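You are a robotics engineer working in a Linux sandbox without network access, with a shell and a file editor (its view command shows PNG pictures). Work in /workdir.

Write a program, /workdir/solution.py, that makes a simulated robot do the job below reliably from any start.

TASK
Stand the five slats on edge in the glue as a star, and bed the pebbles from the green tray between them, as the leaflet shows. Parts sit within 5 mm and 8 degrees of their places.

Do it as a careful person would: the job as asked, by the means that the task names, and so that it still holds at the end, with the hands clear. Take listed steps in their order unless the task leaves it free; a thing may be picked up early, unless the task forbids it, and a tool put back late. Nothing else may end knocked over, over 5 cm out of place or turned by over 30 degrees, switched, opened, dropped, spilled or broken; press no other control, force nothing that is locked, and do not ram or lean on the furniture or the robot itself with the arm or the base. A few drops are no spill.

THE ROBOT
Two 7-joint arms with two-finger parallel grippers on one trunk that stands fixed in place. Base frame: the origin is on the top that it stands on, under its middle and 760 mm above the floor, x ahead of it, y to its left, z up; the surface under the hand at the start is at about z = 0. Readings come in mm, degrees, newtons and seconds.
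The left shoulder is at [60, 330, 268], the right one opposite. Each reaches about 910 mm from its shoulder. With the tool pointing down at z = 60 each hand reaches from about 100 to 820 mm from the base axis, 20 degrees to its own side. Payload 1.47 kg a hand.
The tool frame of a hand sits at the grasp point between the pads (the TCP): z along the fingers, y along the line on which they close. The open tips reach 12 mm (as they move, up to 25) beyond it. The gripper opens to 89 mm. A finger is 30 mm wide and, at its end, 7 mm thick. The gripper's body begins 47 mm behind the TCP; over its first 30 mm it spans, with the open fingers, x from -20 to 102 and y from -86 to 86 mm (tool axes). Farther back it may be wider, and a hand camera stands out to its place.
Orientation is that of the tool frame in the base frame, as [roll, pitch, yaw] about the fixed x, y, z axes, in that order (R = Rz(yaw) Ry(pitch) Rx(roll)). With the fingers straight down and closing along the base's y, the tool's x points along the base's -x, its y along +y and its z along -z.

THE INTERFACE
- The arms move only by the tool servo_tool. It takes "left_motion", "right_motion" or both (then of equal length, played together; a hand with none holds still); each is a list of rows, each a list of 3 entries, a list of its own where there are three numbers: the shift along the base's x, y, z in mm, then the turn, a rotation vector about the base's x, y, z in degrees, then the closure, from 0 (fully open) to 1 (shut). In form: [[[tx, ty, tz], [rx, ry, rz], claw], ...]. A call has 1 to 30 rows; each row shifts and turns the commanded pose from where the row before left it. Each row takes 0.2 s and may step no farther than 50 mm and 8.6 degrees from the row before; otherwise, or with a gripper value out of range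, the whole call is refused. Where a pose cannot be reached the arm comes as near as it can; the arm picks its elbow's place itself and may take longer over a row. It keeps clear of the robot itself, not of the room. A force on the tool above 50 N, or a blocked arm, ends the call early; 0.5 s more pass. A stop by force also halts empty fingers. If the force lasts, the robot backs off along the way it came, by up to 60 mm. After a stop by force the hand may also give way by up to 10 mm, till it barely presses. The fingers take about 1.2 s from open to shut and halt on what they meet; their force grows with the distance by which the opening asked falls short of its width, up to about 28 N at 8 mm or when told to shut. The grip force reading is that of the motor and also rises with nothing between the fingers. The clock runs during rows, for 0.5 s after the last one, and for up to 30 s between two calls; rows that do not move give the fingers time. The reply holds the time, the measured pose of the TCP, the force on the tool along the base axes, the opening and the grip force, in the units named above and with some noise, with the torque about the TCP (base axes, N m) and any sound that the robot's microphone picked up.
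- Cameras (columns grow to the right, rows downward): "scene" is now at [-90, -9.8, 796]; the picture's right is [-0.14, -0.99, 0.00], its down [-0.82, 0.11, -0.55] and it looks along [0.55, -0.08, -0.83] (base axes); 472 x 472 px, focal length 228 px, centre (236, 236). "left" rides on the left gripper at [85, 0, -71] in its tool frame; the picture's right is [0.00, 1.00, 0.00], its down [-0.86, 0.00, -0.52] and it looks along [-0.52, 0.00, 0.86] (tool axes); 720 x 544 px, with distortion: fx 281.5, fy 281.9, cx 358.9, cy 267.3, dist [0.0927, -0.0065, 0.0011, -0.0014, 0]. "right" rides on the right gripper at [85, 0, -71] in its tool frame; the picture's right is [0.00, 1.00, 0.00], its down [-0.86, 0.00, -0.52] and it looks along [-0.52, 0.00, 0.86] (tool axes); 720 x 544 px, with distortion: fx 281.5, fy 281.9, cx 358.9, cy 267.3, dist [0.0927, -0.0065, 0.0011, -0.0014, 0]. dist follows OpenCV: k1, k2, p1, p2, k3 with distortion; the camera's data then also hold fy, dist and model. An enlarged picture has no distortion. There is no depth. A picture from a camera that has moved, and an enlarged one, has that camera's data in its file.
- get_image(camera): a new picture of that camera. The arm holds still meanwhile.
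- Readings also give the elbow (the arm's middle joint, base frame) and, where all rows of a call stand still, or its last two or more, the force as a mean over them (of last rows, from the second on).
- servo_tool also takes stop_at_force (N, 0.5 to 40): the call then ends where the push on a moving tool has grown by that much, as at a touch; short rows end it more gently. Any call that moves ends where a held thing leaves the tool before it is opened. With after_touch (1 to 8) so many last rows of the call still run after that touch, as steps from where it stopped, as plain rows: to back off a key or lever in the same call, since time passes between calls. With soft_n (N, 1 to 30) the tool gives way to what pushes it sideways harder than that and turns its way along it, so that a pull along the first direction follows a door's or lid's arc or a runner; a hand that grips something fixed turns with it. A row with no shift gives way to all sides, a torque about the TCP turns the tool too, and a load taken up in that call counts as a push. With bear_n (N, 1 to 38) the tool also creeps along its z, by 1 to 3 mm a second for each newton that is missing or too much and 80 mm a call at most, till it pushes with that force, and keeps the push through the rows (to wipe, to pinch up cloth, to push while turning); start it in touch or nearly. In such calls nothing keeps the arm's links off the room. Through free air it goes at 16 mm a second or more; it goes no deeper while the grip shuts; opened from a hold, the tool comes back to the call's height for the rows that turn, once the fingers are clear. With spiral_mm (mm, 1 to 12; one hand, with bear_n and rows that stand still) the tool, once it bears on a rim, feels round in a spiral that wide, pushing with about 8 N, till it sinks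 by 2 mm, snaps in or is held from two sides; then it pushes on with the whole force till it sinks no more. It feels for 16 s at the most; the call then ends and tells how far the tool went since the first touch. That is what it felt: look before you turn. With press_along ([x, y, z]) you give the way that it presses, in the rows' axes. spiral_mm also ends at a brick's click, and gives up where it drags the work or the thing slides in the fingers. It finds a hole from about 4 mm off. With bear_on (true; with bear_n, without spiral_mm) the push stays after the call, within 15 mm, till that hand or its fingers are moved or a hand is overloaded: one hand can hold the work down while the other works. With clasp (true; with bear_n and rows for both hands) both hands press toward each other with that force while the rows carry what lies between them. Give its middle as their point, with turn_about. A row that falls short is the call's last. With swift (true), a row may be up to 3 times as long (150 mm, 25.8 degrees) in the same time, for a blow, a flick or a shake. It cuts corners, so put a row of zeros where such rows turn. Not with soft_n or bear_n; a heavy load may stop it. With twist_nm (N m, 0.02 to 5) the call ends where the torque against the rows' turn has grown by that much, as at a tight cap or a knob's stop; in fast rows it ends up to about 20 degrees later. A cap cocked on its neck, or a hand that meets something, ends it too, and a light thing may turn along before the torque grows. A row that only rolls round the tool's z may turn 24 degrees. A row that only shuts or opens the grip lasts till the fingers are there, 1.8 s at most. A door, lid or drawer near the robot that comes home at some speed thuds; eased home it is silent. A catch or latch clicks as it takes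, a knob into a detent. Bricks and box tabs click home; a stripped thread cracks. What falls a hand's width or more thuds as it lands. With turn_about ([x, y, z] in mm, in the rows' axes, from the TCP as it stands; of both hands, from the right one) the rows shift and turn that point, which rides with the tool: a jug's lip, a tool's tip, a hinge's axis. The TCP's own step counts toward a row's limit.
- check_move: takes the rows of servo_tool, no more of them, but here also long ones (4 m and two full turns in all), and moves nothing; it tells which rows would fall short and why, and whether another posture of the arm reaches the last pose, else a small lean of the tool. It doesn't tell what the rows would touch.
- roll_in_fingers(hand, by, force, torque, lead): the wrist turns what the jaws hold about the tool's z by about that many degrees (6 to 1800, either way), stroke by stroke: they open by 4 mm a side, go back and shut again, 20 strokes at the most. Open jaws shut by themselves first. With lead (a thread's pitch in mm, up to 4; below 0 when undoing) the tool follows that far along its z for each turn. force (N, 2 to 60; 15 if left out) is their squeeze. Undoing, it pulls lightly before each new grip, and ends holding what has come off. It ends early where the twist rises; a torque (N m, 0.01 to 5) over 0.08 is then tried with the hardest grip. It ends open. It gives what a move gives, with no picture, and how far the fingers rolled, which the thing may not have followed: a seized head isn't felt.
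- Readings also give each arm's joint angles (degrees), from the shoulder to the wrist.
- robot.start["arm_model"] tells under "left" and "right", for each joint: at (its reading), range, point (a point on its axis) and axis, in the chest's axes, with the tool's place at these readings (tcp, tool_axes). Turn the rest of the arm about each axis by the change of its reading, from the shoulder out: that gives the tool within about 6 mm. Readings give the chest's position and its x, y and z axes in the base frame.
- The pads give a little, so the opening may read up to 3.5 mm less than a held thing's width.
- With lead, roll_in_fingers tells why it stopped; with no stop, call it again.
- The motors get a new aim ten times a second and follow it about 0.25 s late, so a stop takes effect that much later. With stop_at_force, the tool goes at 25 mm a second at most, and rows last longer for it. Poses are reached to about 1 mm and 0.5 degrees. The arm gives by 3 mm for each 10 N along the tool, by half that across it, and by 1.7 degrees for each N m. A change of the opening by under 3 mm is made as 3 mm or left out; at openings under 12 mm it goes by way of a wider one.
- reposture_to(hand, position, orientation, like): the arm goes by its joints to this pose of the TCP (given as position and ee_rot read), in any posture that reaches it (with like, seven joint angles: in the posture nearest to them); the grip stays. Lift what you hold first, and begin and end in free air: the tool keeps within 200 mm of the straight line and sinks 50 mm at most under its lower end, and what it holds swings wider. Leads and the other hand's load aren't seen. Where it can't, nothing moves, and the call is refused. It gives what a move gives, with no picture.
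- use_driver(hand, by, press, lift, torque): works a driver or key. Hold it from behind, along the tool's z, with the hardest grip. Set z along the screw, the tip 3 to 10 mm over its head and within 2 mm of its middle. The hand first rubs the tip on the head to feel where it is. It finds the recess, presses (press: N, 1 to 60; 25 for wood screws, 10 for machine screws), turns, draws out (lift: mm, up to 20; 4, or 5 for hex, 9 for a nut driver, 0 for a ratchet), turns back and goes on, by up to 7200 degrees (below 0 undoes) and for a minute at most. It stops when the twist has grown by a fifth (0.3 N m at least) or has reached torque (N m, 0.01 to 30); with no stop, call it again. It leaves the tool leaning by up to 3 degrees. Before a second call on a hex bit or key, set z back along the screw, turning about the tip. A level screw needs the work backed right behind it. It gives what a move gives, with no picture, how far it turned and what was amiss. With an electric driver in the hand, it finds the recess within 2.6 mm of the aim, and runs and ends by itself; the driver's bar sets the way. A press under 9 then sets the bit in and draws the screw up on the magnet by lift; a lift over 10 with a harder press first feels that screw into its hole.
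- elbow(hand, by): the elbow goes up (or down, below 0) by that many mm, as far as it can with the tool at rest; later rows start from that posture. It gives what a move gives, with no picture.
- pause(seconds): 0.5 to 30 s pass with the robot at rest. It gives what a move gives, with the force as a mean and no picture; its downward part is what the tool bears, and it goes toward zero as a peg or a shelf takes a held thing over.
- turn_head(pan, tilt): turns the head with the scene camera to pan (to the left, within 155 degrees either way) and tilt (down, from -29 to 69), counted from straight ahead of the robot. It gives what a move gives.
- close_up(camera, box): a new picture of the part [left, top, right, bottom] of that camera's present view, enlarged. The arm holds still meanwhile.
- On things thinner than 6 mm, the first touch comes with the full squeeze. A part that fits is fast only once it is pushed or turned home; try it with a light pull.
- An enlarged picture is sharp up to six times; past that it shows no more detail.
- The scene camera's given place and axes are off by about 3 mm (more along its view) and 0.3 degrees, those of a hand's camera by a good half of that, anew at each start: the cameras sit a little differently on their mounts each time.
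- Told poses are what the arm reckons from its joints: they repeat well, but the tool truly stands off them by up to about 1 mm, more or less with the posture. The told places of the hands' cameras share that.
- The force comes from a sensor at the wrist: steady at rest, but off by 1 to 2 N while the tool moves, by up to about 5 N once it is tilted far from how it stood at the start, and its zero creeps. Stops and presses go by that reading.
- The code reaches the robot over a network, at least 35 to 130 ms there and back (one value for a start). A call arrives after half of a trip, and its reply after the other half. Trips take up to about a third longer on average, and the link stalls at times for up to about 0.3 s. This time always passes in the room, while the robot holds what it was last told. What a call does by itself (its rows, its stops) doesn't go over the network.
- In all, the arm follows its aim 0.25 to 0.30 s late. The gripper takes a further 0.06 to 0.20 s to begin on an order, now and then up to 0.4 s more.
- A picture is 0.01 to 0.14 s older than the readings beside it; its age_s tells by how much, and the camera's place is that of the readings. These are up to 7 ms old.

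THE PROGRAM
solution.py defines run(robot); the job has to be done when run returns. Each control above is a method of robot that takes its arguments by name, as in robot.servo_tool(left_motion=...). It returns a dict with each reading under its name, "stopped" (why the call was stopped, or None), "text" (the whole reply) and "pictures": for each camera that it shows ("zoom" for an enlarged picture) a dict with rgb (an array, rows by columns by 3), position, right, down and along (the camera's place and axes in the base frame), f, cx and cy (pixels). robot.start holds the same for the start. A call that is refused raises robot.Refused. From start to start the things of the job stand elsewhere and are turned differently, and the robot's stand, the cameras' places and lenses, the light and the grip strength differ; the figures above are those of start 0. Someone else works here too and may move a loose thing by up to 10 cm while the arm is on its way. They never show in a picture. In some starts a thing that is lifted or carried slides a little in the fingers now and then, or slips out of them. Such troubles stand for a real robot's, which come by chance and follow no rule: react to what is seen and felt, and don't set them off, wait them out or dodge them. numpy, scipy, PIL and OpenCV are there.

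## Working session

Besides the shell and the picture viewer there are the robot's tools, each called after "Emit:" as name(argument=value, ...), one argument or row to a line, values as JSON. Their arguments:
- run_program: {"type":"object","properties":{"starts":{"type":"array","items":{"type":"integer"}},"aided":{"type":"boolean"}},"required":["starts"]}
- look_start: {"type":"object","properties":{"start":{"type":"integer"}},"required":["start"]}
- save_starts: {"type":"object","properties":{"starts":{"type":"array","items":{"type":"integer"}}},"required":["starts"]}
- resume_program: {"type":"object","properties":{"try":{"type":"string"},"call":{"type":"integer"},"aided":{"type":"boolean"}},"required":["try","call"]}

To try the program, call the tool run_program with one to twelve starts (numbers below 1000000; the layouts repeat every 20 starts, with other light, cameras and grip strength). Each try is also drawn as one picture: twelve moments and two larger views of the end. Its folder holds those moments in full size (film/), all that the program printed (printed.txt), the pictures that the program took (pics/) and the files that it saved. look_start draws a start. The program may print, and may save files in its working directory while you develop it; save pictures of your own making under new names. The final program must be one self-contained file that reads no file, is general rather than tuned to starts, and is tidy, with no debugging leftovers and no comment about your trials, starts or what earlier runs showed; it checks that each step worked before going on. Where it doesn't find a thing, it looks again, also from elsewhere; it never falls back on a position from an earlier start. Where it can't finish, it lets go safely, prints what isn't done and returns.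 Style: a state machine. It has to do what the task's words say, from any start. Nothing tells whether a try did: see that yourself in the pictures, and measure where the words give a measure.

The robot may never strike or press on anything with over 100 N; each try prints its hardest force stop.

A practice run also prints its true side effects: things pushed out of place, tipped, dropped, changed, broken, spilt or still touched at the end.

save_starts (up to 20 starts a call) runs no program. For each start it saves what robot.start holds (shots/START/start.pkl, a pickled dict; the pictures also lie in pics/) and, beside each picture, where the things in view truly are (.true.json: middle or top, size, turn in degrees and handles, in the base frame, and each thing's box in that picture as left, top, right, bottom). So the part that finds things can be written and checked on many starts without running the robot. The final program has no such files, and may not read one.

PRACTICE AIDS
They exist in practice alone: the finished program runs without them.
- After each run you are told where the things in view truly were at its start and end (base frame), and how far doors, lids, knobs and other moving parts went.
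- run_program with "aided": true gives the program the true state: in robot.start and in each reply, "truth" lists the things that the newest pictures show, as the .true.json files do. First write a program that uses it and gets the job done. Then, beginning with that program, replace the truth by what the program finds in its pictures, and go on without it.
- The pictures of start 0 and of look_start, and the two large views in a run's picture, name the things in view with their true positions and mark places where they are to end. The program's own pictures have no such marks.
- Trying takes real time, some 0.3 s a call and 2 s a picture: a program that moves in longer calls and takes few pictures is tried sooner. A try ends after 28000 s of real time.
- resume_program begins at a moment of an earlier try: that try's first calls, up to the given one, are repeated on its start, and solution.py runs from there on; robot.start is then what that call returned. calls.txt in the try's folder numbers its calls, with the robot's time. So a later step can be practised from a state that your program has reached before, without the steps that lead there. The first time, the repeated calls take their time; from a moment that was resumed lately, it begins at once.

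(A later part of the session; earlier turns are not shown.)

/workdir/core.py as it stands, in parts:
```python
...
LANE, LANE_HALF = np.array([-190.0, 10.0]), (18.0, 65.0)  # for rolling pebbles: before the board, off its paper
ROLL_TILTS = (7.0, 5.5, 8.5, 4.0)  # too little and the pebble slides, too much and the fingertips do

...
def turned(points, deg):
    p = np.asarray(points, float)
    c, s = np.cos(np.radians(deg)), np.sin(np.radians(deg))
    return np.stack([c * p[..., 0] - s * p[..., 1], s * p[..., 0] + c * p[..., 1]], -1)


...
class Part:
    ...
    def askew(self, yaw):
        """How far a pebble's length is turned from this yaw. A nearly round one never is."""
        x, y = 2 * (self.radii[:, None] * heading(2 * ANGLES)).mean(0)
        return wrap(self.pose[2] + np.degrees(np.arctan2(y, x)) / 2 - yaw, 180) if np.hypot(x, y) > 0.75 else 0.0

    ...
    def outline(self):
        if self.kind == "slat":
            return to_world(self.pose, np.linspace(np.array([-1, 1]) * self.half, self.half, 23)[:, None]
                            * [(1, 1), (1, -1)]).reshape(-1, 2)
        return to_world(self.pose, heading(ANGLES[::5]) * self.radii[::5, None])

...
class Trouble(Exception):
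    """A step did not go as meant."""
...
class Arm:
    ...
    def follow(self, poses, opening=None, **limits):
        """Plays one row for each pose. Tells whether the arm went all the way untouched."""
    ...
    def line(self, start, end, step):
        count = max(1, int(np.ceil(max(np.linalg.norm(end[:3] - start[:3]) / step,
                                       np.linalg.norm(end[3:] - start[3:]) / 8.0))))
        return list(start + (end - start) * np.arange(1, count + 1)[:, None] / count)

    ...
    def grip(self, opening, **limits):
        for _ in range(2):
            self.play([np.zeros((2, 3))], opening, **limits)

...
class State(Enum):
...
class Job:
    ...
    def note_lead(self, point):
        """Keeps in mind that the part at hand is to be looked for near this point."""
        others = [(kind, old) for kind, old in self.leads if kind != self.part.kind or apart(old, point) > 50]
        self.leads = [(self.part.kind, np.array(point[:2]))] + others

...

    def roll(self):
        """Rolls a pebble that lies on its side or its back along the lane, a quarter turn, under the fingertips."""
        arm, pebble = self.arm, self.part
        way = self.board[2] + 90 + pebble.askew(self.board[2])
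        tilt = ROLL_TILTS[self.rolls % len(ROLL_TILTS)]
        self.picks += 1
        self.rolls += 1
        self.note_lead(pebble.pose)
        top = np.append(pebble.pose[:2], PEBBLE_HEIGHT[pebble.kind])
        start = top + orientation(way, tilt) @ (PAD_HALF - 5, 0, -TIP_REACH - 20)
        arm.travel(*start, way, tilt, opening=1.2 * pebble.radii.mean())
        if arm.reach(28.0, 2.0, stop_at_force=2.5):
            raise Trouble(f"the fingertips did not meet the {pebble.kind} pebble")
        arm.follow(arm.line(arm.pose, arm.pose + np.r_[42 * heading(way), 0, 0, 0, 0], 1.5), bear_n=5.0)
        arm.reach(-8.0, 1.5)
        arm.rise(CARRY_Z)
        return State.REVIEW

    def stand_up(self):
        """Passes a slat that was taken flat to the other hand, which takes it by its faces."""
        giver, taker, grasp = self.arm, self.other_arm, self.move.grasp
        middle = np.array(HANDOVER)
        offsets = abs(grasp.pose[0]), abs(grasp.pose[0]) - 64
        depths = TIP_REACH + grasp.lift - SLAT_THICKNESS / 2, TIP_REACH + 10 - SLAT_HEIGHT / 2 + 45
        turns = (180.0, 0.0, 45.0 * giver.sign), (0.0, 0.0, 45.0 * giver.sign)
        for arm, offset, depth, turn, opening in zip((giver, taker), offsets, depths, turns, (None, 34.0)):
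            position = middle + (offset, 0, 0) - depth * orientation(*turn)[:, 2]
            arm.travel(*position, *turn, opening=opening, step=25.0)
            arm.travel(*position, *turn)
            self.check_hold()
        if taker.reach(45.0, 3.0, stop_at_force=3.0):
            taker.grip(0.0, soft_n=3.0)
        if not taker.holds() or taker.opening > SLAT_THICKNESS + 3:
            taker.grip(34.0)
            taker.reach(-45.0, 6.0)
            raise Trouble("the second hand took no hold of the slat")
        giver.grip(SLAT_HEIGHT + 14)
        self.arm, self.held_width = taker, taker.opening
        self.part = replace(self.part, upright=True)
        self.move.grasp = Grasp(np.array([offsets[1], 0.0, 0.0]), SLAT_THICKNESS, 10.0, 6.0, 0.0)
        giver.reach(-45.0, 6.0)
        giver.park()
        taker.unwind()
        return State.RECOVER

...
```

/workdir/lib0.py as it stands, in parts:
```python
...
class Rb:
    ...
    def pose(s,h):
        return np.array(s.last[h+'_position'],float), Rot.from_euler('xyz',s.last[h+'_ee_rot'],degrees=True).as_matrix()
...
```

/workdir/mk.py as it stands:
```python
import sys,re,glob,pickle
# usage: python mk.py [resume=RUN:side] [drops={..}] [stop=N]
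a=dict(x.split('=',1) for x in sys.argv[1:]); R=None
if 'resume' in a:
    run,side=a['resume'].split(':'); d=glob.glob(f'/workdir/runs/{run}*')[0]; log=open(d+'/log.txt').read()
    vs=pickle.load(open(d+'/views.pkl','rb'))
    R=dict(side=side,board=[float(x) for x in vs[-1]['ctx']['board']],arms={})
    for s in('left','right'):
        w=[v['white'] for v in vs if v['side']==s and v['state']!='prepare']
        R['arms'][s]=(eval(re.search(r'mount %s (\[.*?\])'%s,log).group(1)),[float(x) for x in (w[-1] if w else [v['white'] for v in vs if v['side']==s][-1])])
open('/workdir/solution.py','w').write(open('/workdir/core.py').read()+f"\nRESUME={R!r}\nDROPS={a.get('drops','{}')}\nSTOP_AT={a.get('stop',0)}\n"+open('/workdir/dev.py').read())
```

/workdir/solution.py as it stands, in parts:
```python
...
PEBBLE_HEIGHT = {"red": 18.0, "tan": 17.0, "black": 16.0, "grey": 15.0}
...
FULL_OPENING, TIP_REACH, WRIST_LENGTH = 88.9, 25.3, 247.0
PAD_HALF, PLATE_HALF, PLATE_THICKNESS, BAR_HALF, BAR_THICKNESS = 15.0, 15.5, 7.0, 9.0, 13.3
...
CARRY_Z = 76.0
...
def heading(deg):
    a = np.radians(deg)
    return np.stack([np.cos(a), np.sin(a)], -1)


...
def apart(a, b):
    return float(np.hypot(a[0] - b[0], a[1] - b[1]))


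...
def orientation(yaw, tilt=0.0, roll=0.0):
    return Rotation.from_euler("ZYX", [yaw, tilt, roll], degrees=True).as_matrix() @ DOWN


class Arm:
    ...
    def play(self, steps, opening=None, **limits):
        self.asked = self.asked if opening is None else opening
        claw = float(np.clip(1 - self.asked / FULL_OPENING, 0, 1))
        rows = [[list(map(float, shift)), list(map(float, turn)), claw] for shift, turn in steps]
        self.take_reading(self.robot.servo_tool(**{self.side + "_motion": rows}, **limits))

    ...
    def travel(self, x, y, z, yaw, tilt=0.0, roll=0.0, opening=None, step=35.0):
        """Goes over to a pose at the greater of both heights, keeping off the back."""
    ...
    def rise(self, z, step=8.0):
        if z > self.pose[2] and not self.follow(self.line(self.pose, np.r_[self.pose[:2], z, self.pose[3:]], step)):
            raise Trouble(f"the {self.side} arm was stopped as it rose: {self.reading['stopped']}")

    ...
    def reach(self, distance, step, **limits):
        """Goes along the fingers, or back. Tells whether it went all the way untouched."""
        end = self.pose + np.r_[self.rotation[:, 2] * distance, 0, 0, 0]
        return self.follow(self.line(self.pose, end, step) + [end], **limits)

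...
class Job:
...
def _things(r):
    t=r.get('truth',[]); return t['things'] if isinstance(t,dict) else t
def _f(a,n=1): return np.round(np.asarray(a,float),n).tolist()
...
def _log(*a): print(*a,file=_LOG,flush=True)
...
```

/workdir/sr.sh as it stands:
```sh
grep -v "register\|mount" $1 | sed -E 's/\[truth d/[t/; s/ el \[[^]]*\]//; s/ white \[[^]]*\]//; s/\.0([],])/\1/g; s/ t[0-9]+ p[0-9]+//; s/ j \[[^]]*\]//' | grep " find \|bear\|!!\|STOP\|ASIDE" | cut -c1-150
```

```bash
cd /workdir && wc -l runs/033_start64/calls.txt && sed -n 468,474p runs/033_start64/calls.txt; cat > tmp/exp.py <<'EOF'

def _exp_roll(s):
    arm, pebble = s.arm, s.part
    def tr():
        r=s.robot.get_image(camera=arm.side); T=[t for t in _things(r) if 'pebble' in t['name']]
        t=min(T,key=lambda t:apart(t['centre'],pos[0]),default=None)
        if t is None or apart(t['centre'],pos[0])>40: return None
        pos[0]=t['centre']; return t['centre'],t['yaw'],t.get('tilt')
    pos=[pebble.pose[:2]]
    way = s.board[2] + 90
    height = PEBBLE_HEIGHT[pebble.kind]
    for tilt,op,force in EXP:
        top = np.append(np.array(pos[0][:2]), height)
        start = top + orientation(way, tilt) @ (PAD_HALF - 5, 0, -TIP_REACH - 20)
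        arm.travel(*start, way, tilt, opening=op)
        arm.reach(32.0, 2.0, stop_at_force=2.5)
        _log('EXP',pebble.kind,tilt,op,force,_f(arm.pose[:3]),tr())
        arm.play([np.zeros((2,3))]*4, bear_n=force, bear_on=True)
        for k in range(2):
            arm.play([(np.r_[1.25*heading(way),0],np.zeros(3))]*5, bear_n=force, bear_on=True)
            _log('EXP   ',_f(arm.pose[:3]),arm.reading[arm.side+'_force'],tr())
        arm.play([(np.r_[-1.25*heading(way),0],np.zeros(3))]*8, bear_n=force, bear_on=True)
        arm.reach(-8.0, 1.5); arm.rise(CARRY_Z)
        _log('EXP  end',tr())
    raise SystemExit
Job.roll=_exp_roll
EXP=[(0,16,5.0),(3,16,5.0),(6,16,5.0),(0,22,5.0),(4,22,5.0),(8,22,5.0),(4,25,5.0),(9,25,5.0),(0,8,5.0),(4,8,5.0),(4,22,12.0)]
EOF
python mk.py resume=028:right 'drops={"only":[0,1,2,3,4,5,7],"leads":[("tan",(160,-80))]}' && cat tmp/exp.py >> solution.py
```

```text
564 runs/033_start64/calls.txt
468 866.7 s close_up
469 868.5 s elbow
470 870.1 s servo_tool
471 870.2 s close_up
472 874.3 s servo_tool
473 877.3 s servo_tool
474 883.5 s servo_tool
```

Emit:
resume_program(
  try="033_start64",
  call=471,
  aided=true,
)

```text
start 64: the program ran to its end; ended at 1063 s after 145 calls; force stops 2, the hardest at 50 N; side effects: star beige3 is still touched; picture: runs/034_start64/film.png
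truly, at the start (base frame, mm): painted slat middle [312.0, 267.0, 19.0], turned -83.0 degrees; painted slat middle [317.0, 227.0, 19.0], turned -83.0 degrees; painted slat middle [321.0, 187.0, 19.0], turned -83.0 degrees; painted slat middle [326.0, 147.0, 19.0], turned -83.0 degrees; painted slat middle [331.0, 108.0, 19.0], turned -83.0 degrees; oval pebble middle [504.0, -254.0, 13.0], turned -5.0 degrees; oval pebble middle [450.0, -403.0, 13.0], turned 4.0 degrees; oval pebble middle [509.0, -402.0, 12.0], turned -11.0 degrees; oval pebble middle [395.0, -302.0, 12.0], turned -10.0 degrees; oval pebble middle [509.0, -349.0, 12.0], turned -10.0 degrees; oval pebble middle [396.0, -201.0, 12.0], turned 4.0 degrees; oval pebble middle [508.0, -202.0, 12.0], turned -23.0 degrees; oval pebble middle [393.0, -253.0, 12.0], turned -20.0 degrees; oval pebble middle [396.0, -403.0, 12.0], turned -15.0 degrees; oval pebble middle [449.0, -303.0, 12.0], turned 12.0 degrees; oval pebble middle [448.0, -253.0, 12.0], turned 16.0 degrees
truly, at the end (base frame, mm): painted slat middle [297.0, -86.0, 19.0], turned -50.0 degrees; painted slat middle [401.0, -83.0, 19.0], turned -126.0 degrees; painted slat middle [295.0, -8.0, 19.0], turned -126.0 degrees; painted slat middle [400.0, -6.0, 19.0], turned -50.0 degrees; painted slat middle [349.0, -46.0, 19.0], turned 2.0 degrees; oval pebble middle [191.0, 223.0, 12.0], turned 14.0 degrees; oval pebble middle [392.0, -44.0, 17.0], turned 1.0 degrees; oval pebble middle [164.0, -92.0, 59.0], turned -18.0 degrees; glue brush middle [240.0, -213.0, 4.0], turned 38.0 degrees; paper sheet middle [340.0, -51.0, 0.0], its own corners [[192.0, 54.0, 0.0], [192.0, -156.0, 1.0], [489.0, -156.0, 1.0], [489.0, 54.0, 0.0]], 100%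 lying open; glued panel middle [347.0, -44.0, 4.0], turned -88.0 degrees; large angular pebble middle [229.0, -341.0, 11.0], turned -136.0 degrees; lid middle [480.0, 450.0, 46.0], turned -90.0 degrees; bare panel middle [315.0, 400.0, 4.0], turned -88.0 degrees; lid middle [480.0, 360.0, 46.0], turned -90.0 degrees; unpainted slat middle [280.0, 550.0, 4.0], turned -89.0 degrees
```

```bash
cd /workdir && grep EXP runs/034_start64/log.txt
```

```text
EXP tan 0 16 5.0 [159.9, -96.4, 40.8] ([160.0, -86.0, 8.0], -1.0, 179)
EXP    [160.6, -90.6, 42.1] [-0.3, -2.0, 6.6] ([160.0, -83.0, 9.0], -2.0, 165)
EXP    [160.4, -85.2, 42.6] [0.7, -0.5, 3.1] ([159.0, -81.0, 9.0], -2.0, 159)
EXP  end ([160.0, -84.0, 8.0], -2.0, 177)
EXP tan 3 16 5.0 [160.4, -91.8, 41.2] ([160.0, -84.0, 8.0], -3.0, 178)
EXP    [160.7, -86.1, 41.8] [-0.3, -1.7, 6.9] ([160.0, -81.0, 9.0], -3.0, 164)
EXP    [160.7, -80.5, 41.4] [0.6, 0.5, -0.4] ([161.0, -83.0, 8.0], -4.0, 177)
EXP  end ([161.0, -89.0, 9.0], -3.0, 146)
EXP tan 6 16 5.0 [161.2, -95.3, 43.7] ([161.0, -88.0, 9.0], -3.0, 149)
EXP    [161.3, -89.6, 41.8] [-0.9, 1.8, 3.7] ([162.0, -85.0, 9.0], -5.0, 171)
EXP    [161.7, -84.6, 41.4] [-0.2, -1.2, 6.6] ([162.0, -83.0, 9.0], -6.0, 172)
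EXP  end ([161.0, -92.0, 8.0], -6.0, 177)
EXP tan 0 22 5.0 [161.9, -101.9, 39.3] ([161.0, -92.0, 9.0], -6.0, 177)
EXP    [161.6, -96.5, 39.4] [-0.5, -0.9, 4.7] ([161.0, -88.0, 9.0], -5.0, 162)
EXP    [161.2, -90.1, 40.7] [-0.6, -0.9, 4.5] ([161.0, -84.0, 11.0], -1.0, 144)
EXP  end ([162.0, -90.0, 8.0], -9.0, 177)
EXP tan 4 22 5.0 [162.7, -97.9, 39.9] ([162.0, -90.0, 9.0], -9.0, 177)
EXP    [162.8, -91.7, 39.7] [-0.8, -1.2, 6.4] ([162.0, -86.0, 9.0], -8.0, 161)
EXP    [162.6, -86.4, 40.9] [-0.8, -1.4, 6.0] ([162.0, -83.0, 11.0], -5.0, 143)
EXP  end ([163.0, -89.0, 8.0], -12.0, 177)
EXP tan 8 22 5.0 [163.1, -96.0, 40.4] ([163.0, -89.0, 8.0], -12.0, 175)
EXP    [162.9, -89.8, 39.0] [-0.3, -0.5, 6.0] ([163.0, -85.0, 9.0], -14.0, 162)
EXP    [163.2, -84.7, 39.4] [0.3, -1.0, 3.6] ([163.0, -81.0, 10.0], -14.0, 155)
EXP  end ([164.0, -89.0, 8.0], -13.0, 177)
EXP tan 4 25 5.0 [164.6, -97.2, 37.3] ([164.0, -89.0, 8.0], -14.0, 177)
EXP    [164.1, -90.9, 33.3] [0.5, 0.0, 1.1] ([164.0, -84.0, 8.0], -18.0, 177)
EXP    [164.0, -86.0, 29.0] [0.9, -0.6, 1.6] ([164.0, -80.0, 9.0], -17.0, 176)
EXP  end ([164.0, -89.0, 58.0], -18.0, 176)
EXP tan 9 25 5.0 [164.2, -96.4, 30.6] ([164.0, -92.0, 12.0], -18.0, 175)
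EXP    [164.9, -92.4, 27.0] [0.1, -3.9, 7.9] ([164.0, -88.0, 9.0], -18.0, 175)
EXP    [164.6, -85.4, 27.1] [-0.5, -2.6, 4.9] ([164.0, -81.0, 9.0], -18.0, 175)
EXP  end ([164.0, -89.0, 57.0], -18.0, 176)
EXP tan 0 8 5.0 [164.5, -98.4, 30.6] ([164.0, -91.0, 13.0], -18.0, 173)
EXP    [164.8, -92.5, 25.3] [0.4, -1.2, 3.0] ([165.0, -85.0, 8.0], -18.0, 175)
EXP    [164.7, -86.8, 25.0] [0.2, -1.2, 3.0] ([164.0, -79.0, 8.0], -18.0, 175)
EXP  end ([164.0, -89.0, 59.0], -18.0, 175)
EXP tan 4 8 5.0 [164.1, -97.1, 30.8] ([164.0, -91.0, 13.0], -18.0, 176)
EXP    [164.6, -91.2, 25.9] [1.5, -0.4, 3.0] ([164.0, -85.0, 9.0], -18.0, 176)
EXP    [164.4, -85.7, 25.9] [-0.2, -1.1, 4.2] ([164.0, -79.0, 9.0], -18.0, 176)
EXP  end ([163.0, -88.0, 58.0], -18.0, 175)
EXP tan 4 22 12.0 [163.6, -96.2, 31.1] ([163.0, -90.0, 13.0], -18.0, 176)
EXP    [164.1, -91.0, 25.8] [0.2, -4.8, 10.8] ([164.0, -85.0, 8.0], -18.0, 176)
EXP    [164.5, -89.0, 26.0] [0.7, 0.5, 0.8] ([164.0, -83.0, 9.0], -18.0, 176)
EXP  end ([164.0, -92.0, 59.0], -18.0, 176)
```

```bash
cd /workdir && python - <<'EOF'
s=open('core.py').read()
def rep(a,b,n=1):
    global s
    assert s.count(a)==n,(a,s.count(a))
    s=s.replace(a,b)
a=s.index("    def roll(self):"); b=s.index("    def stand_up(self):")
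s=s[:a]+'''    def roll(self):
        """Rolls a pebble off its back or its side, along the lane. The fingertips ride on its ends like two rails."""
        arm, pebble = self.arm, self.part
        way = self.board[2] + 90 + pebble.askew(self.board[2])
        tilt, height = ROLL_TILTS[self.rolls % len(ROLL_TILTS)], PEBBLE_HEIGHT[pebble.kind]
        width, length = np.ptp(turned(pebble.outline(), -way), axis=0)
        stroke = height * (2.9 if width > height + 3.5 else 1.5) * heading(way)
        self.picks += 1
        self.rolls += 1
        self.note_lead(pebble.pose)
        start = np.append(pebble.pose[:2], height) + orientation(way, tilt) @ (PAD_HALF - 5, 0, -TIP_REACH - 20)
        arm.travel(*start, way, tilt, opening=0.72 * length)
        if arm.reach(30.0, 2.0, stop_at_force=2.5):
            raise Trouble(f"the fingertips did not meet the {pebble.kind} pebble")
        arm.follow(arm.line(arm.pose, arm.pose + np.r_[stroke, 0, 0, 0, 0], 1.5), bear_n=5.0)
        arm.reach(-3.0, 1.5)
        arm.grip(length + 10)
        arm.rise(CARRY_Z)
        return State.REVIEW

'''+s[b:]
rep("ROLL_TILTS = (7.0, 5.5, 8.5, 4.0)","ROLL_TILTS = (4.0, 6.5, 1.5)")
open('core.py','w').write(s)
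EOF
python mk.py resume=028:right 'drops={"flip":5,"only":[0,1,2,3,4,5,7,11,15]}' && python -c "import solution"
```

```text
(no output)
```

Emit:
resume_program(
  try="028_start64",
  call=143,
  aided=true,
)

```text
start 64: the program ran to its end; ended at 1578 s after 610 calls; force stops 0; side effects: none; picture: runs/035_start64/film.png
truly, at the start (base frame, mm): painted slat middle [312.0, 267.0, 19.0], turned -83.0 degrees; painted slat middle [317.0, 227.0, 19.0], turned -83.0 degrees; painted slat middle [321.0, 187.0, 19.0], turned -83.0 degrees; painted slat middle [326.0, 147.0, 19.0], turned -83.0 degrees; painted slat middle [331.0, 108.0, 19.0], turned -83.0 degrees; oval pebble middle [504.0, -254.0, 13.0], turned -5.0 degrees; oval pebble middle [450.0, -403.0, 13.0], turned 4.0 degrees; oval pebble middle [509.0, -402.0, 12.0], turned -11.0 degrees; oval pebble middle [395.0, -302.0, 12.0], turned -10.0 degrees; oval pebble middle [509.0, -349.0, 12.0], turned -10.0 degrees; oval pebble middle [396.0, -201.0, 12.0], turned 4.0 degrees; oval pebble middle [508.0, -202.0, 12.0], turned -23.0 degrees; oval pebble middle [393.0, -253.0, 12.0], turned -20.0 degrees; oval pebble middle [396.0, -403.0, 12.0], turned -15.0 degrees; oval pebble middle [449.0, -303.0, 12.0], turned 12.0 degrees; oval pebble middle [448.0, -253.0, 12.0], turned 16.0 degrees
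truly, at the end (base frame, mm): painted slat middle [307.0, -85.0, 19.0], turned -50.0 degrees; painted slat middle [411.0, -82.0, 19.0], turned -127.0 degrees; painted slat middle [305.0, -8.0, 19.0], turned -126.0 degrees; painted slat middle [409.0, -6.0, 19.0], turned -50.0 degrees; painted slat middle [357.0, -46.0, 19.0], turned 3.0 degrees; oval pebble middle [450.0, -403.0, 13.0], turned 4.0 degrees; oval pebble middle [395.0, -302.0, 12.0], turned -10.0 degrees; oval pebble middle [379.0, -2.0, 16.0], turned -103.0 degrees; oval pebble middle [396.0, -403.0, 12.0], turned -15.0 degrees; oval pebble middle [449.0, -303.0, 12.0], turned 12.0 degrees; oval pebble middle [448.0, -253.0, 12.0], turned 16.0 degrees; oval pebble middle [402.0, 17.0, 16.0], turned -141.0 degrees; oval pebble middle [396.0, -350.0, 12.0], turned -5.0 degrees; speckled round pebble middle [313.0, -443.0, 10.0], turned -109.0 degrees; large speckled angular pebble middle [312.0, -470.0, 9.0], turned 99.0 degrees; small veined angular pebble middle [323.0, -458.0, 7.0], turned -66.0 degrees
truly, parts that move: blower dial turns from 0 (shut) to 100 (open) degrees: 0 at the start, 0 to 0 on the way, 0 at the end
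FIND: the right arm did not get there: out of reach
The star is complete.
```

```bash
cd /workdir && sh sr.sh runs/035_start64/log.txt | sed -E 's/ of [0-9]+ \[t \[[^]]*\]//; s/\([0-9.]+\) //'
```

```text
17 find red [503.2, -252.7, -5.5] 4.0 False z 13.0 dyaw 0 tilt 0]
17 plan red grasp [-0.4, -0.1, 280] w 28.9 4.5 4.0 cost 0.1 to ASIDE shift [169.1, -85, -11.9] room 50.0
39 find red [167.4, -85.3, -12.8] 0.0 False z 9.0 dyaw -0 tilt 0]
      bear [168.3, -92.3, 38.7, 90.4, 3.9, 0.1] -> [167.8, -39.2, 36.1, 90.4, 3.9, 0.1] [0.4, -2.6, 6.1] op 22.6
53 find red [163.7, -48.9, -40.3] 0.0 False z 9.0 dyaw 0 tilt 0]
      bear [160.5, -54.7, 38.7, 63.4, 6.6, 0.1] -> [183.9, -9.5, 36.4, 63.4, 6.8, 0.1] [-1.1, -2.1, 5] op 22.6
69 find red [173.7, -18.9, -68.4] 0.0 False z 9.0 dyaw -1 tilt 0]
69 plan red grasp [-0.1, 0.4, 190] w 24.0 4.5 4.0 cost 0.0 to ASIDE shift [169, -85.2, -11.9] room 50.0
90 find red [169.2, -84.1, -11.9] 0.0 False z 9.0 dyaw -0 tilt 0]
      bear [170.1, -92.1, 38.6, 91.6, 1.5, -0.3] -> [168.8, -39.8, 36.9, 91.6, 1.5, -0.3] [0.2, -1.4, 3.9] op 22.2
   STOP stopped in row 4 (right hand): the held thing left the tool; the commanded pose is now the measured one
104 find red [168.8, -35.4, -21.5] 0.0 False z 9.0 dyaw -0 tilt 0]
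      bear [167.8, -42.9, 38, 82.2, 3.9, 0.2] -> [175.6, 9.4, 36.1, 82.2, 4, 0.1] [-0.2, -1.6, 4.1] op 23.0
118 find red [170.6, 3.4, -49] 0.0 False z 9.0 dyaw -0 tilt 0]
      bear [166.6, -2.8, 38.8, 414.5, 6.5, 0.1] -> [197.1, 39.8, 36.6, 414.4, 6.6, 0.1] [-0.5, -2.3, 5] op 22.6
135 find red [186.8, 32.8, -78.1] 0.0 True z 9.0 dyaw 0 tilt 0]
159 find tan [396.3, -200.4, 4.5] 4.0 False z 12.0 dyaw -1 tilt 0]
159 plan tan grasp [-0.4, 0, 270] w 28.8 4.5 4.0 cost 0.1 to ASIDE shift [169, -84.8, -4.4] room 50.0
182 find tan [168.7, -85.5, -10.9] 0.0 False z 8.0 dyaw -0 tilt 0]
      bear [168.2, -93.2, 38.8, 85.3, 3.9, 0] -> [172.7, -44, 36.9, 85.3, 3.8, 0] [-1, -1.6, 5.6] op 21.8
   STOP stopped in row 4 (right hand): the held thing left the tool; the commanded pose is now the measured one
196 find tan [174.1, -41.7, -24.4] 0.0 False z 8.0 dyaw -1 tilt 0]
      bear [172.4, -48.5, 40.4, 71.5, 6.8, 0] -> [187.9, -2.1, 39.2, 71.6, 6.7, -0.2] [-1.1, -2.5, 6] op 22.6
   STOP stopped in row 4 (right hand): the held thing left the tool; the commanded pose is now the measured one
212 find tan [187.4, -4.8, -28.7] 0.0 False z 8.0 dyaw -0 tilt 0]
212 plan tan grasp [-0.4, -0, 275] w 28.9 4.5 4.0 cost 0.0 to ASIDE shift [169.1, -84.9, -4.4] room 50.0
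235 find (0.0)
!! FIND: the right arm did not get there: out of reach
248 find tan [168.1, -85, -5.2] 0.0 False z 8.0 dyaw 0 tilt 0]
      bear [168.3, -93.5, 39.7, 90.7, 1.3, -0] -> [167.3, -44, 38.9, 90.7, 1.4, -0] [-0.4, -3.1, 6.6] op 21.8
262 find tan [167.3, -44.1, -8] 0.0 False z 8.0 dyaw -0 tilt 0]
      bear [167, -52.1, 39.7, 88.1, 4.1, -0.1] -> [168.8, -3.2, 39.3, 87.9, 4.2, -0.2] [0.9, -2.5, 6] op 21.8
276 find tan [168.4, -3.3, -9.7] 0.0 False z 8.0 dyaw -0 tilt 0]
      bear [167.8, -10.7, 39.6, 86.3, 6.4, 0.2] -> [170.7, 37.4, 37.2, 86.3, 6.4, 0.1] [0.5, -1.7, 5.2] op 21.8
   STOP stopped in row 3 (right hand): the held thing left the tool; the commanded pose is now the measured one
290 find tan [171.3, 38.9, -21.7] 0.0 True z 8.0 dyaw -0 tilt 0]
315 find black [392.9, -253, -20.2] 4.0 False z 12.0 dyaw 0 tilt 0]
315 plan black grasp [-0, -0.3, 175] w 20.9 4.5 4.0 cost 0.0 to ASIDE shift [169.1, -84.8, 2.1] room 50.0
337 find black [170.2, -85.3, 2.1] 0.0 False z 8.0 dyaw -0 tilt 0]
      bear [170.4, -92.2, 38.4, 91.3, 4.2, -0] -> [168.6, -46, 37.5, 91.3, 4.2, -0.1] [1, 0, 1] op 19.5
351 find black [169.1, -40.4, 2.6] 0.0 False z 8.0 dyaw -1 tilt 0]
      bear [168.6, -48, 38.1, 91.9, 6.7, -0] -> [166.3, -2.2, 37, 92, 6.7, -0.1] [0.7, -1.2, 3.5] op 20.7
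   STOP stopped in row 4 (right hand): the held thing left the tool; the commanded pose is now the measured one
365 find black [166.5, 3.8, 3.3] 0.0 False z 8.0 dyaw -0 tilt 0]
      bear [167.2, -4.9, 37.8, 92.7, 1.3, -0.1] -> [165.5, 41.7, 36.5, 92.7, 1.3, -0.1] [0.4, -0.6, 2.6] op 20.7
   STOP stopped in row 3 (right hand): the held thing left the tool; the commanded pose is now the measured one
379 find black [165.5, 48.2, 3.8] 0.0 False z 8.0 dyaw -1 tilt 0]
379 plan black grasp [-0, -0.3, 175] w 20.9 4.5 4.0 cost 0.0 to ASIDE shift [169, -84.9, 2.1] room 50.0
401 find black [169.4, -85.5, 2] 0.0 False z 8.0 dyaw -0 tilt 0]
      bear [170.2, -93, 38.7, 91.6, 4, 0.1] -> [168.9, -47.3, 37.1, 91.5, 4, 0.1] [0.8, -0.3, 1.7] op 19.9
415 find black [169.4, -41, 2.5] 0.0 False z 8.0 dyaw -1 tilt 0]
      bear [169.9, -48.2, 39.6, 92.3, 6.5, 0] -> [168.8, -1.7, 38.6, 92.3, 6.5, -0.1] [1.8, 0.4, 3.2] op 19.5
   STOP stopped in row 3 (right hand): the held thing left the tool; the commanded pose is now the measured one
429 find black [170, 6.7, 0] 0.0 True z 9.0 dyaw -7 tilt 143]
      bear [169.3, -2.6, 40.3, 84.2, 1.7, -0.1] -> [175, 41.4, 36.2, 84.3, 1.6, -0.2] [0.5, -1.7, 4.9] op 19.9
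442 find black [175, 37.9, 0.2] 0.0 True z 8.0 dyaw -0 tilt 0]
469 find grey [451.2, -201.4, 18] 4.0 False z 12.0 dyaw 1 tilt 0]
469 plan grey grasp [-0.1, -0.2, 335] w 21.1 4.5 4.0 cost 0.0 to ASIDE shift [168.8, -85.5, 18] room 50.0
492 find grey [167.9, -84.6, 17.9] 0.0 False z 8.0 dyaw 1 tilt 0]
      bear [168.3, -92.9, 37.3, 91.8, 4, -0.3] -> [168.4, -50.2, 36.3, 91.8, 4, -0.3] [0.6, -1.8, 6.3] op 18.3
   STOP stopped in row 4 (right hand): the held thing left the tool; the commanded pose is now the measured one
505 find grey [167.8, -43.4, 14.3] 0.0 False z 8.0 dyaw 1 tilt 0]
      bear [169.2, -50.3, 37.3, 91.5, 6.5, 0.1] -> [168.7, -7.3, 37.1, 91.6, 6.6, 0.1] [0.6, -2.4, 6] op 18.7
   STOP stopped in row 3 (right hand): the held thing left the tool; the commanded pose is now the measured one
518 find grey [168.1, -9.8, 10.3] 0.0 False z 8.0 dyaw 1 tilt 0]
      bear [168.5, -17.4, 36.7, 91.6, 1.5, 0] -> [168.9, 25.9, 35.7, 91.5, 1.4, -0.1] [1.7, -1.3, 4.8] op 17.9
531 find grey [168, 32.8, 9] 0.0 False z 8.0 dyaw 1 tilt 0]
531 plan grey grasp [-0.1, 0.2, 195] w 22.0 4.5 4.0 cost 0.0 to ASIDE shift [168.9, -85.1, 9] room 50.0
552 find grey [168.9, -84.4, 7.7] 0.0 False z 8.0 dyaw 0 tilt 0]
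      bear [169.2, -92.5, 37.4, 91.7, 4.1, 0.1] -> [170, -49.1, 36.1, 91.7, 4, -0] [0.4, -1.8, 6.5] op 17.9
   STOP stopped in row 4 (right hand): the held thing left the tool; the commanded pose is now the measured one
566 find grey [168.6, -42.2, 7] 0.0 False z 8.0 dyaw 1 tilt 0]
      bear [168.8, -49.3, 37.4, 91.8, 6.3, 0.3] -> [168.8, -6.4, 37, 91.8, 6.4, 0.3] [0.9, -1, 3.3] op 18.7
   STOP stopped in row 4 (right hand): the held thing left the tool; the commanded pose is now the measured one
579 find grey [168.9, -9.2, 7.5] 0.0 True z 8.0 dyaw 1 tilt 0]
!! The star is complete.
```

```bash
cd /workdir && python - <<'EOF'
s=open('core.py').read()
def rep(a,b,n=1):
    global s
    assert s.count(a)==n,(a,s.count(a))
    s=s.replace(a,b)
rep('''        tilt, height = ROLL_TILTS[self.rolls % len(ROLL_TILTS)], PEBBLE_HEIGHT[pebble.kind]
        width, length = np.ptp(turned(pebble.outline(), -way), axis=0)
        stroke = height * (2.9 if width > height + 3.5 else 1.5) * heading(way)
''','''        tilt, share = ROLL_STYLES[self.rolls % len(ROLL_STYLES)]
        length = np.ptp(pebble.outline() @ heading(way + 90))
''')
rep('''        start = np.append(pebble.pose[:2], height) + orientation(way, tilt) @ (PAD_HALF - 5, 0, -TIP_REACH - 20)
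        arm.travel(*start, way, tilt, opening=0.72 * length)
''','''        top = np.append(pebble.pose[:2], PEBBLE_HEIGHT[pebble.kind])
        arm.travel(*(top + orientation(way, tilt) @ (PAD_HALF - 5, 0, -TIP_REACH - 20)), way, tilt, 0.0, share * length)
''')
rep("np.r_[stroke, 0, 0, 0, 0]","np.r_[ROLL_STROKE * heading(way), 0, 0, 0, 0]")
rep('''ROLL_TILTS = (4.0, 6.5, 1.5)  # too little and the pebble slides, too much and the fingertips do
''','''ROLL_STYLES = ((5.0, 0.63), (7.0, 0.54), (3.0, 0.68))  # the hand's tilt, and its opening in pebble lengths
ROLL_STROKE = 42.0
''')
open('core.py','w').write(s)
EOF
python mk.py resume=028:right 'drops={"only":[0,1,2,3,4,5,7],"leads":[("tan",(160,-80))]}'; python -c "import solution"
```

```text
(no output)
```

Emit:
resume_program(
  try="033_start64",
  call=471,
  aided=true,
)

```text
start 64: the program ran to its end; ended at 1013 s after 66 calls; force stops 0; side effects: none; picture: runs/036_start64/film.png
truly, at the start (base frame, mm): painted slat middle [312.0, 267.0, 19.0], turned -83.0 degrees; painted slat middle [317.0, 227.0, 19.0], turned -83.0 degrees; painted slat middle [321.0, 187.0, 19.0], turned -83.0 degrees; painted slat middle [326.0, 147.0, 19.0], turned -83.0 degrees; painted slat middle [331.0, 108.0, 19.0], turned -83.0 degrees; oval pebble middle [504.0, -254.0, 13.0], turned -5.0 degrees; oval pebble middle [450.0, -403.0, 13.0], turned 4.0 degrees; oval pebble middle [509.0, -402.0, 12.0], turned -11.0 degrees; oval pebble middle [395.0, -302.0, 12.0], turned -10.0 degrees; oval pebble middle [509.0, -349.0, 12.0], turned -10.0 degrees; oval pebble middle [396.0, -201.0, 12.0], turned 4.0 degrees; oval pebble middle [508.0, -202.0, 12.0], turned -23.0 degrees; oval pebble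 middle [393.0, -253.0, 12.0], turned -20.0 degrees; oval pebble middle [396.0, -403.0, 12.0], turned -15.0 degrees; oval pebble middle [449.0, -303.0, 12.0], turned 12.0 degrees; oval pebble middle [448.0, -253.0, 12.0], turned 16.0 degrees
truly, at the end (base frame, mm): painted slat middle [297.0, -86.0, 19.0], turned -50.0 degrees; painted slat middle [401.0, -83.0, 19.0], turned -126.0 degrees; painted slat middle [295.0, -8.0, 19.0], turned -126.0 degrees; painted slat middle [399.0, -6.0, 19.0], turned -50.0 degrees; painted slat middle [349.0, -46.0, 19.0], turned 2.0 degrees; oval pebble middle [191.0, 223.0, 12.0], turned 14.0 degrees; oval pebble middle [392.0, -44.0, 17.0], turned 1.0 degrees; oval pebble middle [395.0, -302.0, 12.0], turned -10.0 degrees; oval pebble middle [423.0, -23.0, 17.0], turned -109.0 degrees; oval pebble middle [393.0, -253.0, 12.0], turned -20.0 degrees; oval pebble middle [396.0, -403.0, 12.0], turned -15.0 degrees; oval pebble middle [449.0, -303.0, 12.0], turned 12.0 degrees; oval pebble middle [448.0, -253.0, 12.0], turned 16.0 degrees; oval pebble middle [452.0, -202.0, 12.0], turned 19.0 degrees; oval pebble middle [396.0, -350.0, 12.0], turned -5.0 degrees; speckled round pebble middle [313.0, -443.0, 10.0], turned -109.0 degrees
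The star is complete.
```

```bash
cd /workdir && sh sr.sh runs/036_start64/log.txt | sed -E 's/ of [0-9]+ \[t \[[^]]*\]//; s/\([0-9.]+\) //'
```

```text
11 find tan [159, -86.2, 0] 0.0 True z 8.0 dyaw -1 tilt 177]
      bear [159.8, -93.5, 41.3, 91.1, 4.7, 0] -> [159.7, -51.7, 41.3, 91, 4.6, 0] [-0.3, 0.7, 3.9] op 19.5
24 find tan [159.3, -62, 0] 0.0 True z 12.0 dyaw 14 tilt 66]
      bear [161.3, -68.5, 45, 101.8, 6.9, -0.2] -> [152.8, -27.6, 37.3, 101.8, 7.2, -0.2] [0.6, -1, 4.9] op 16.0
37 find tan [156.9, -44.2, 22.4] 0.0 True z 8.0 dyaw -0 tilt 0]
!! The star is complete.
```

```bash
cd /workdir && cp core.py tmp/core_036.py && python mk.py 'drops={"rand":2}'; python -c "import solution"; awk 'length>120' core.py
```

```text
(no output)
```

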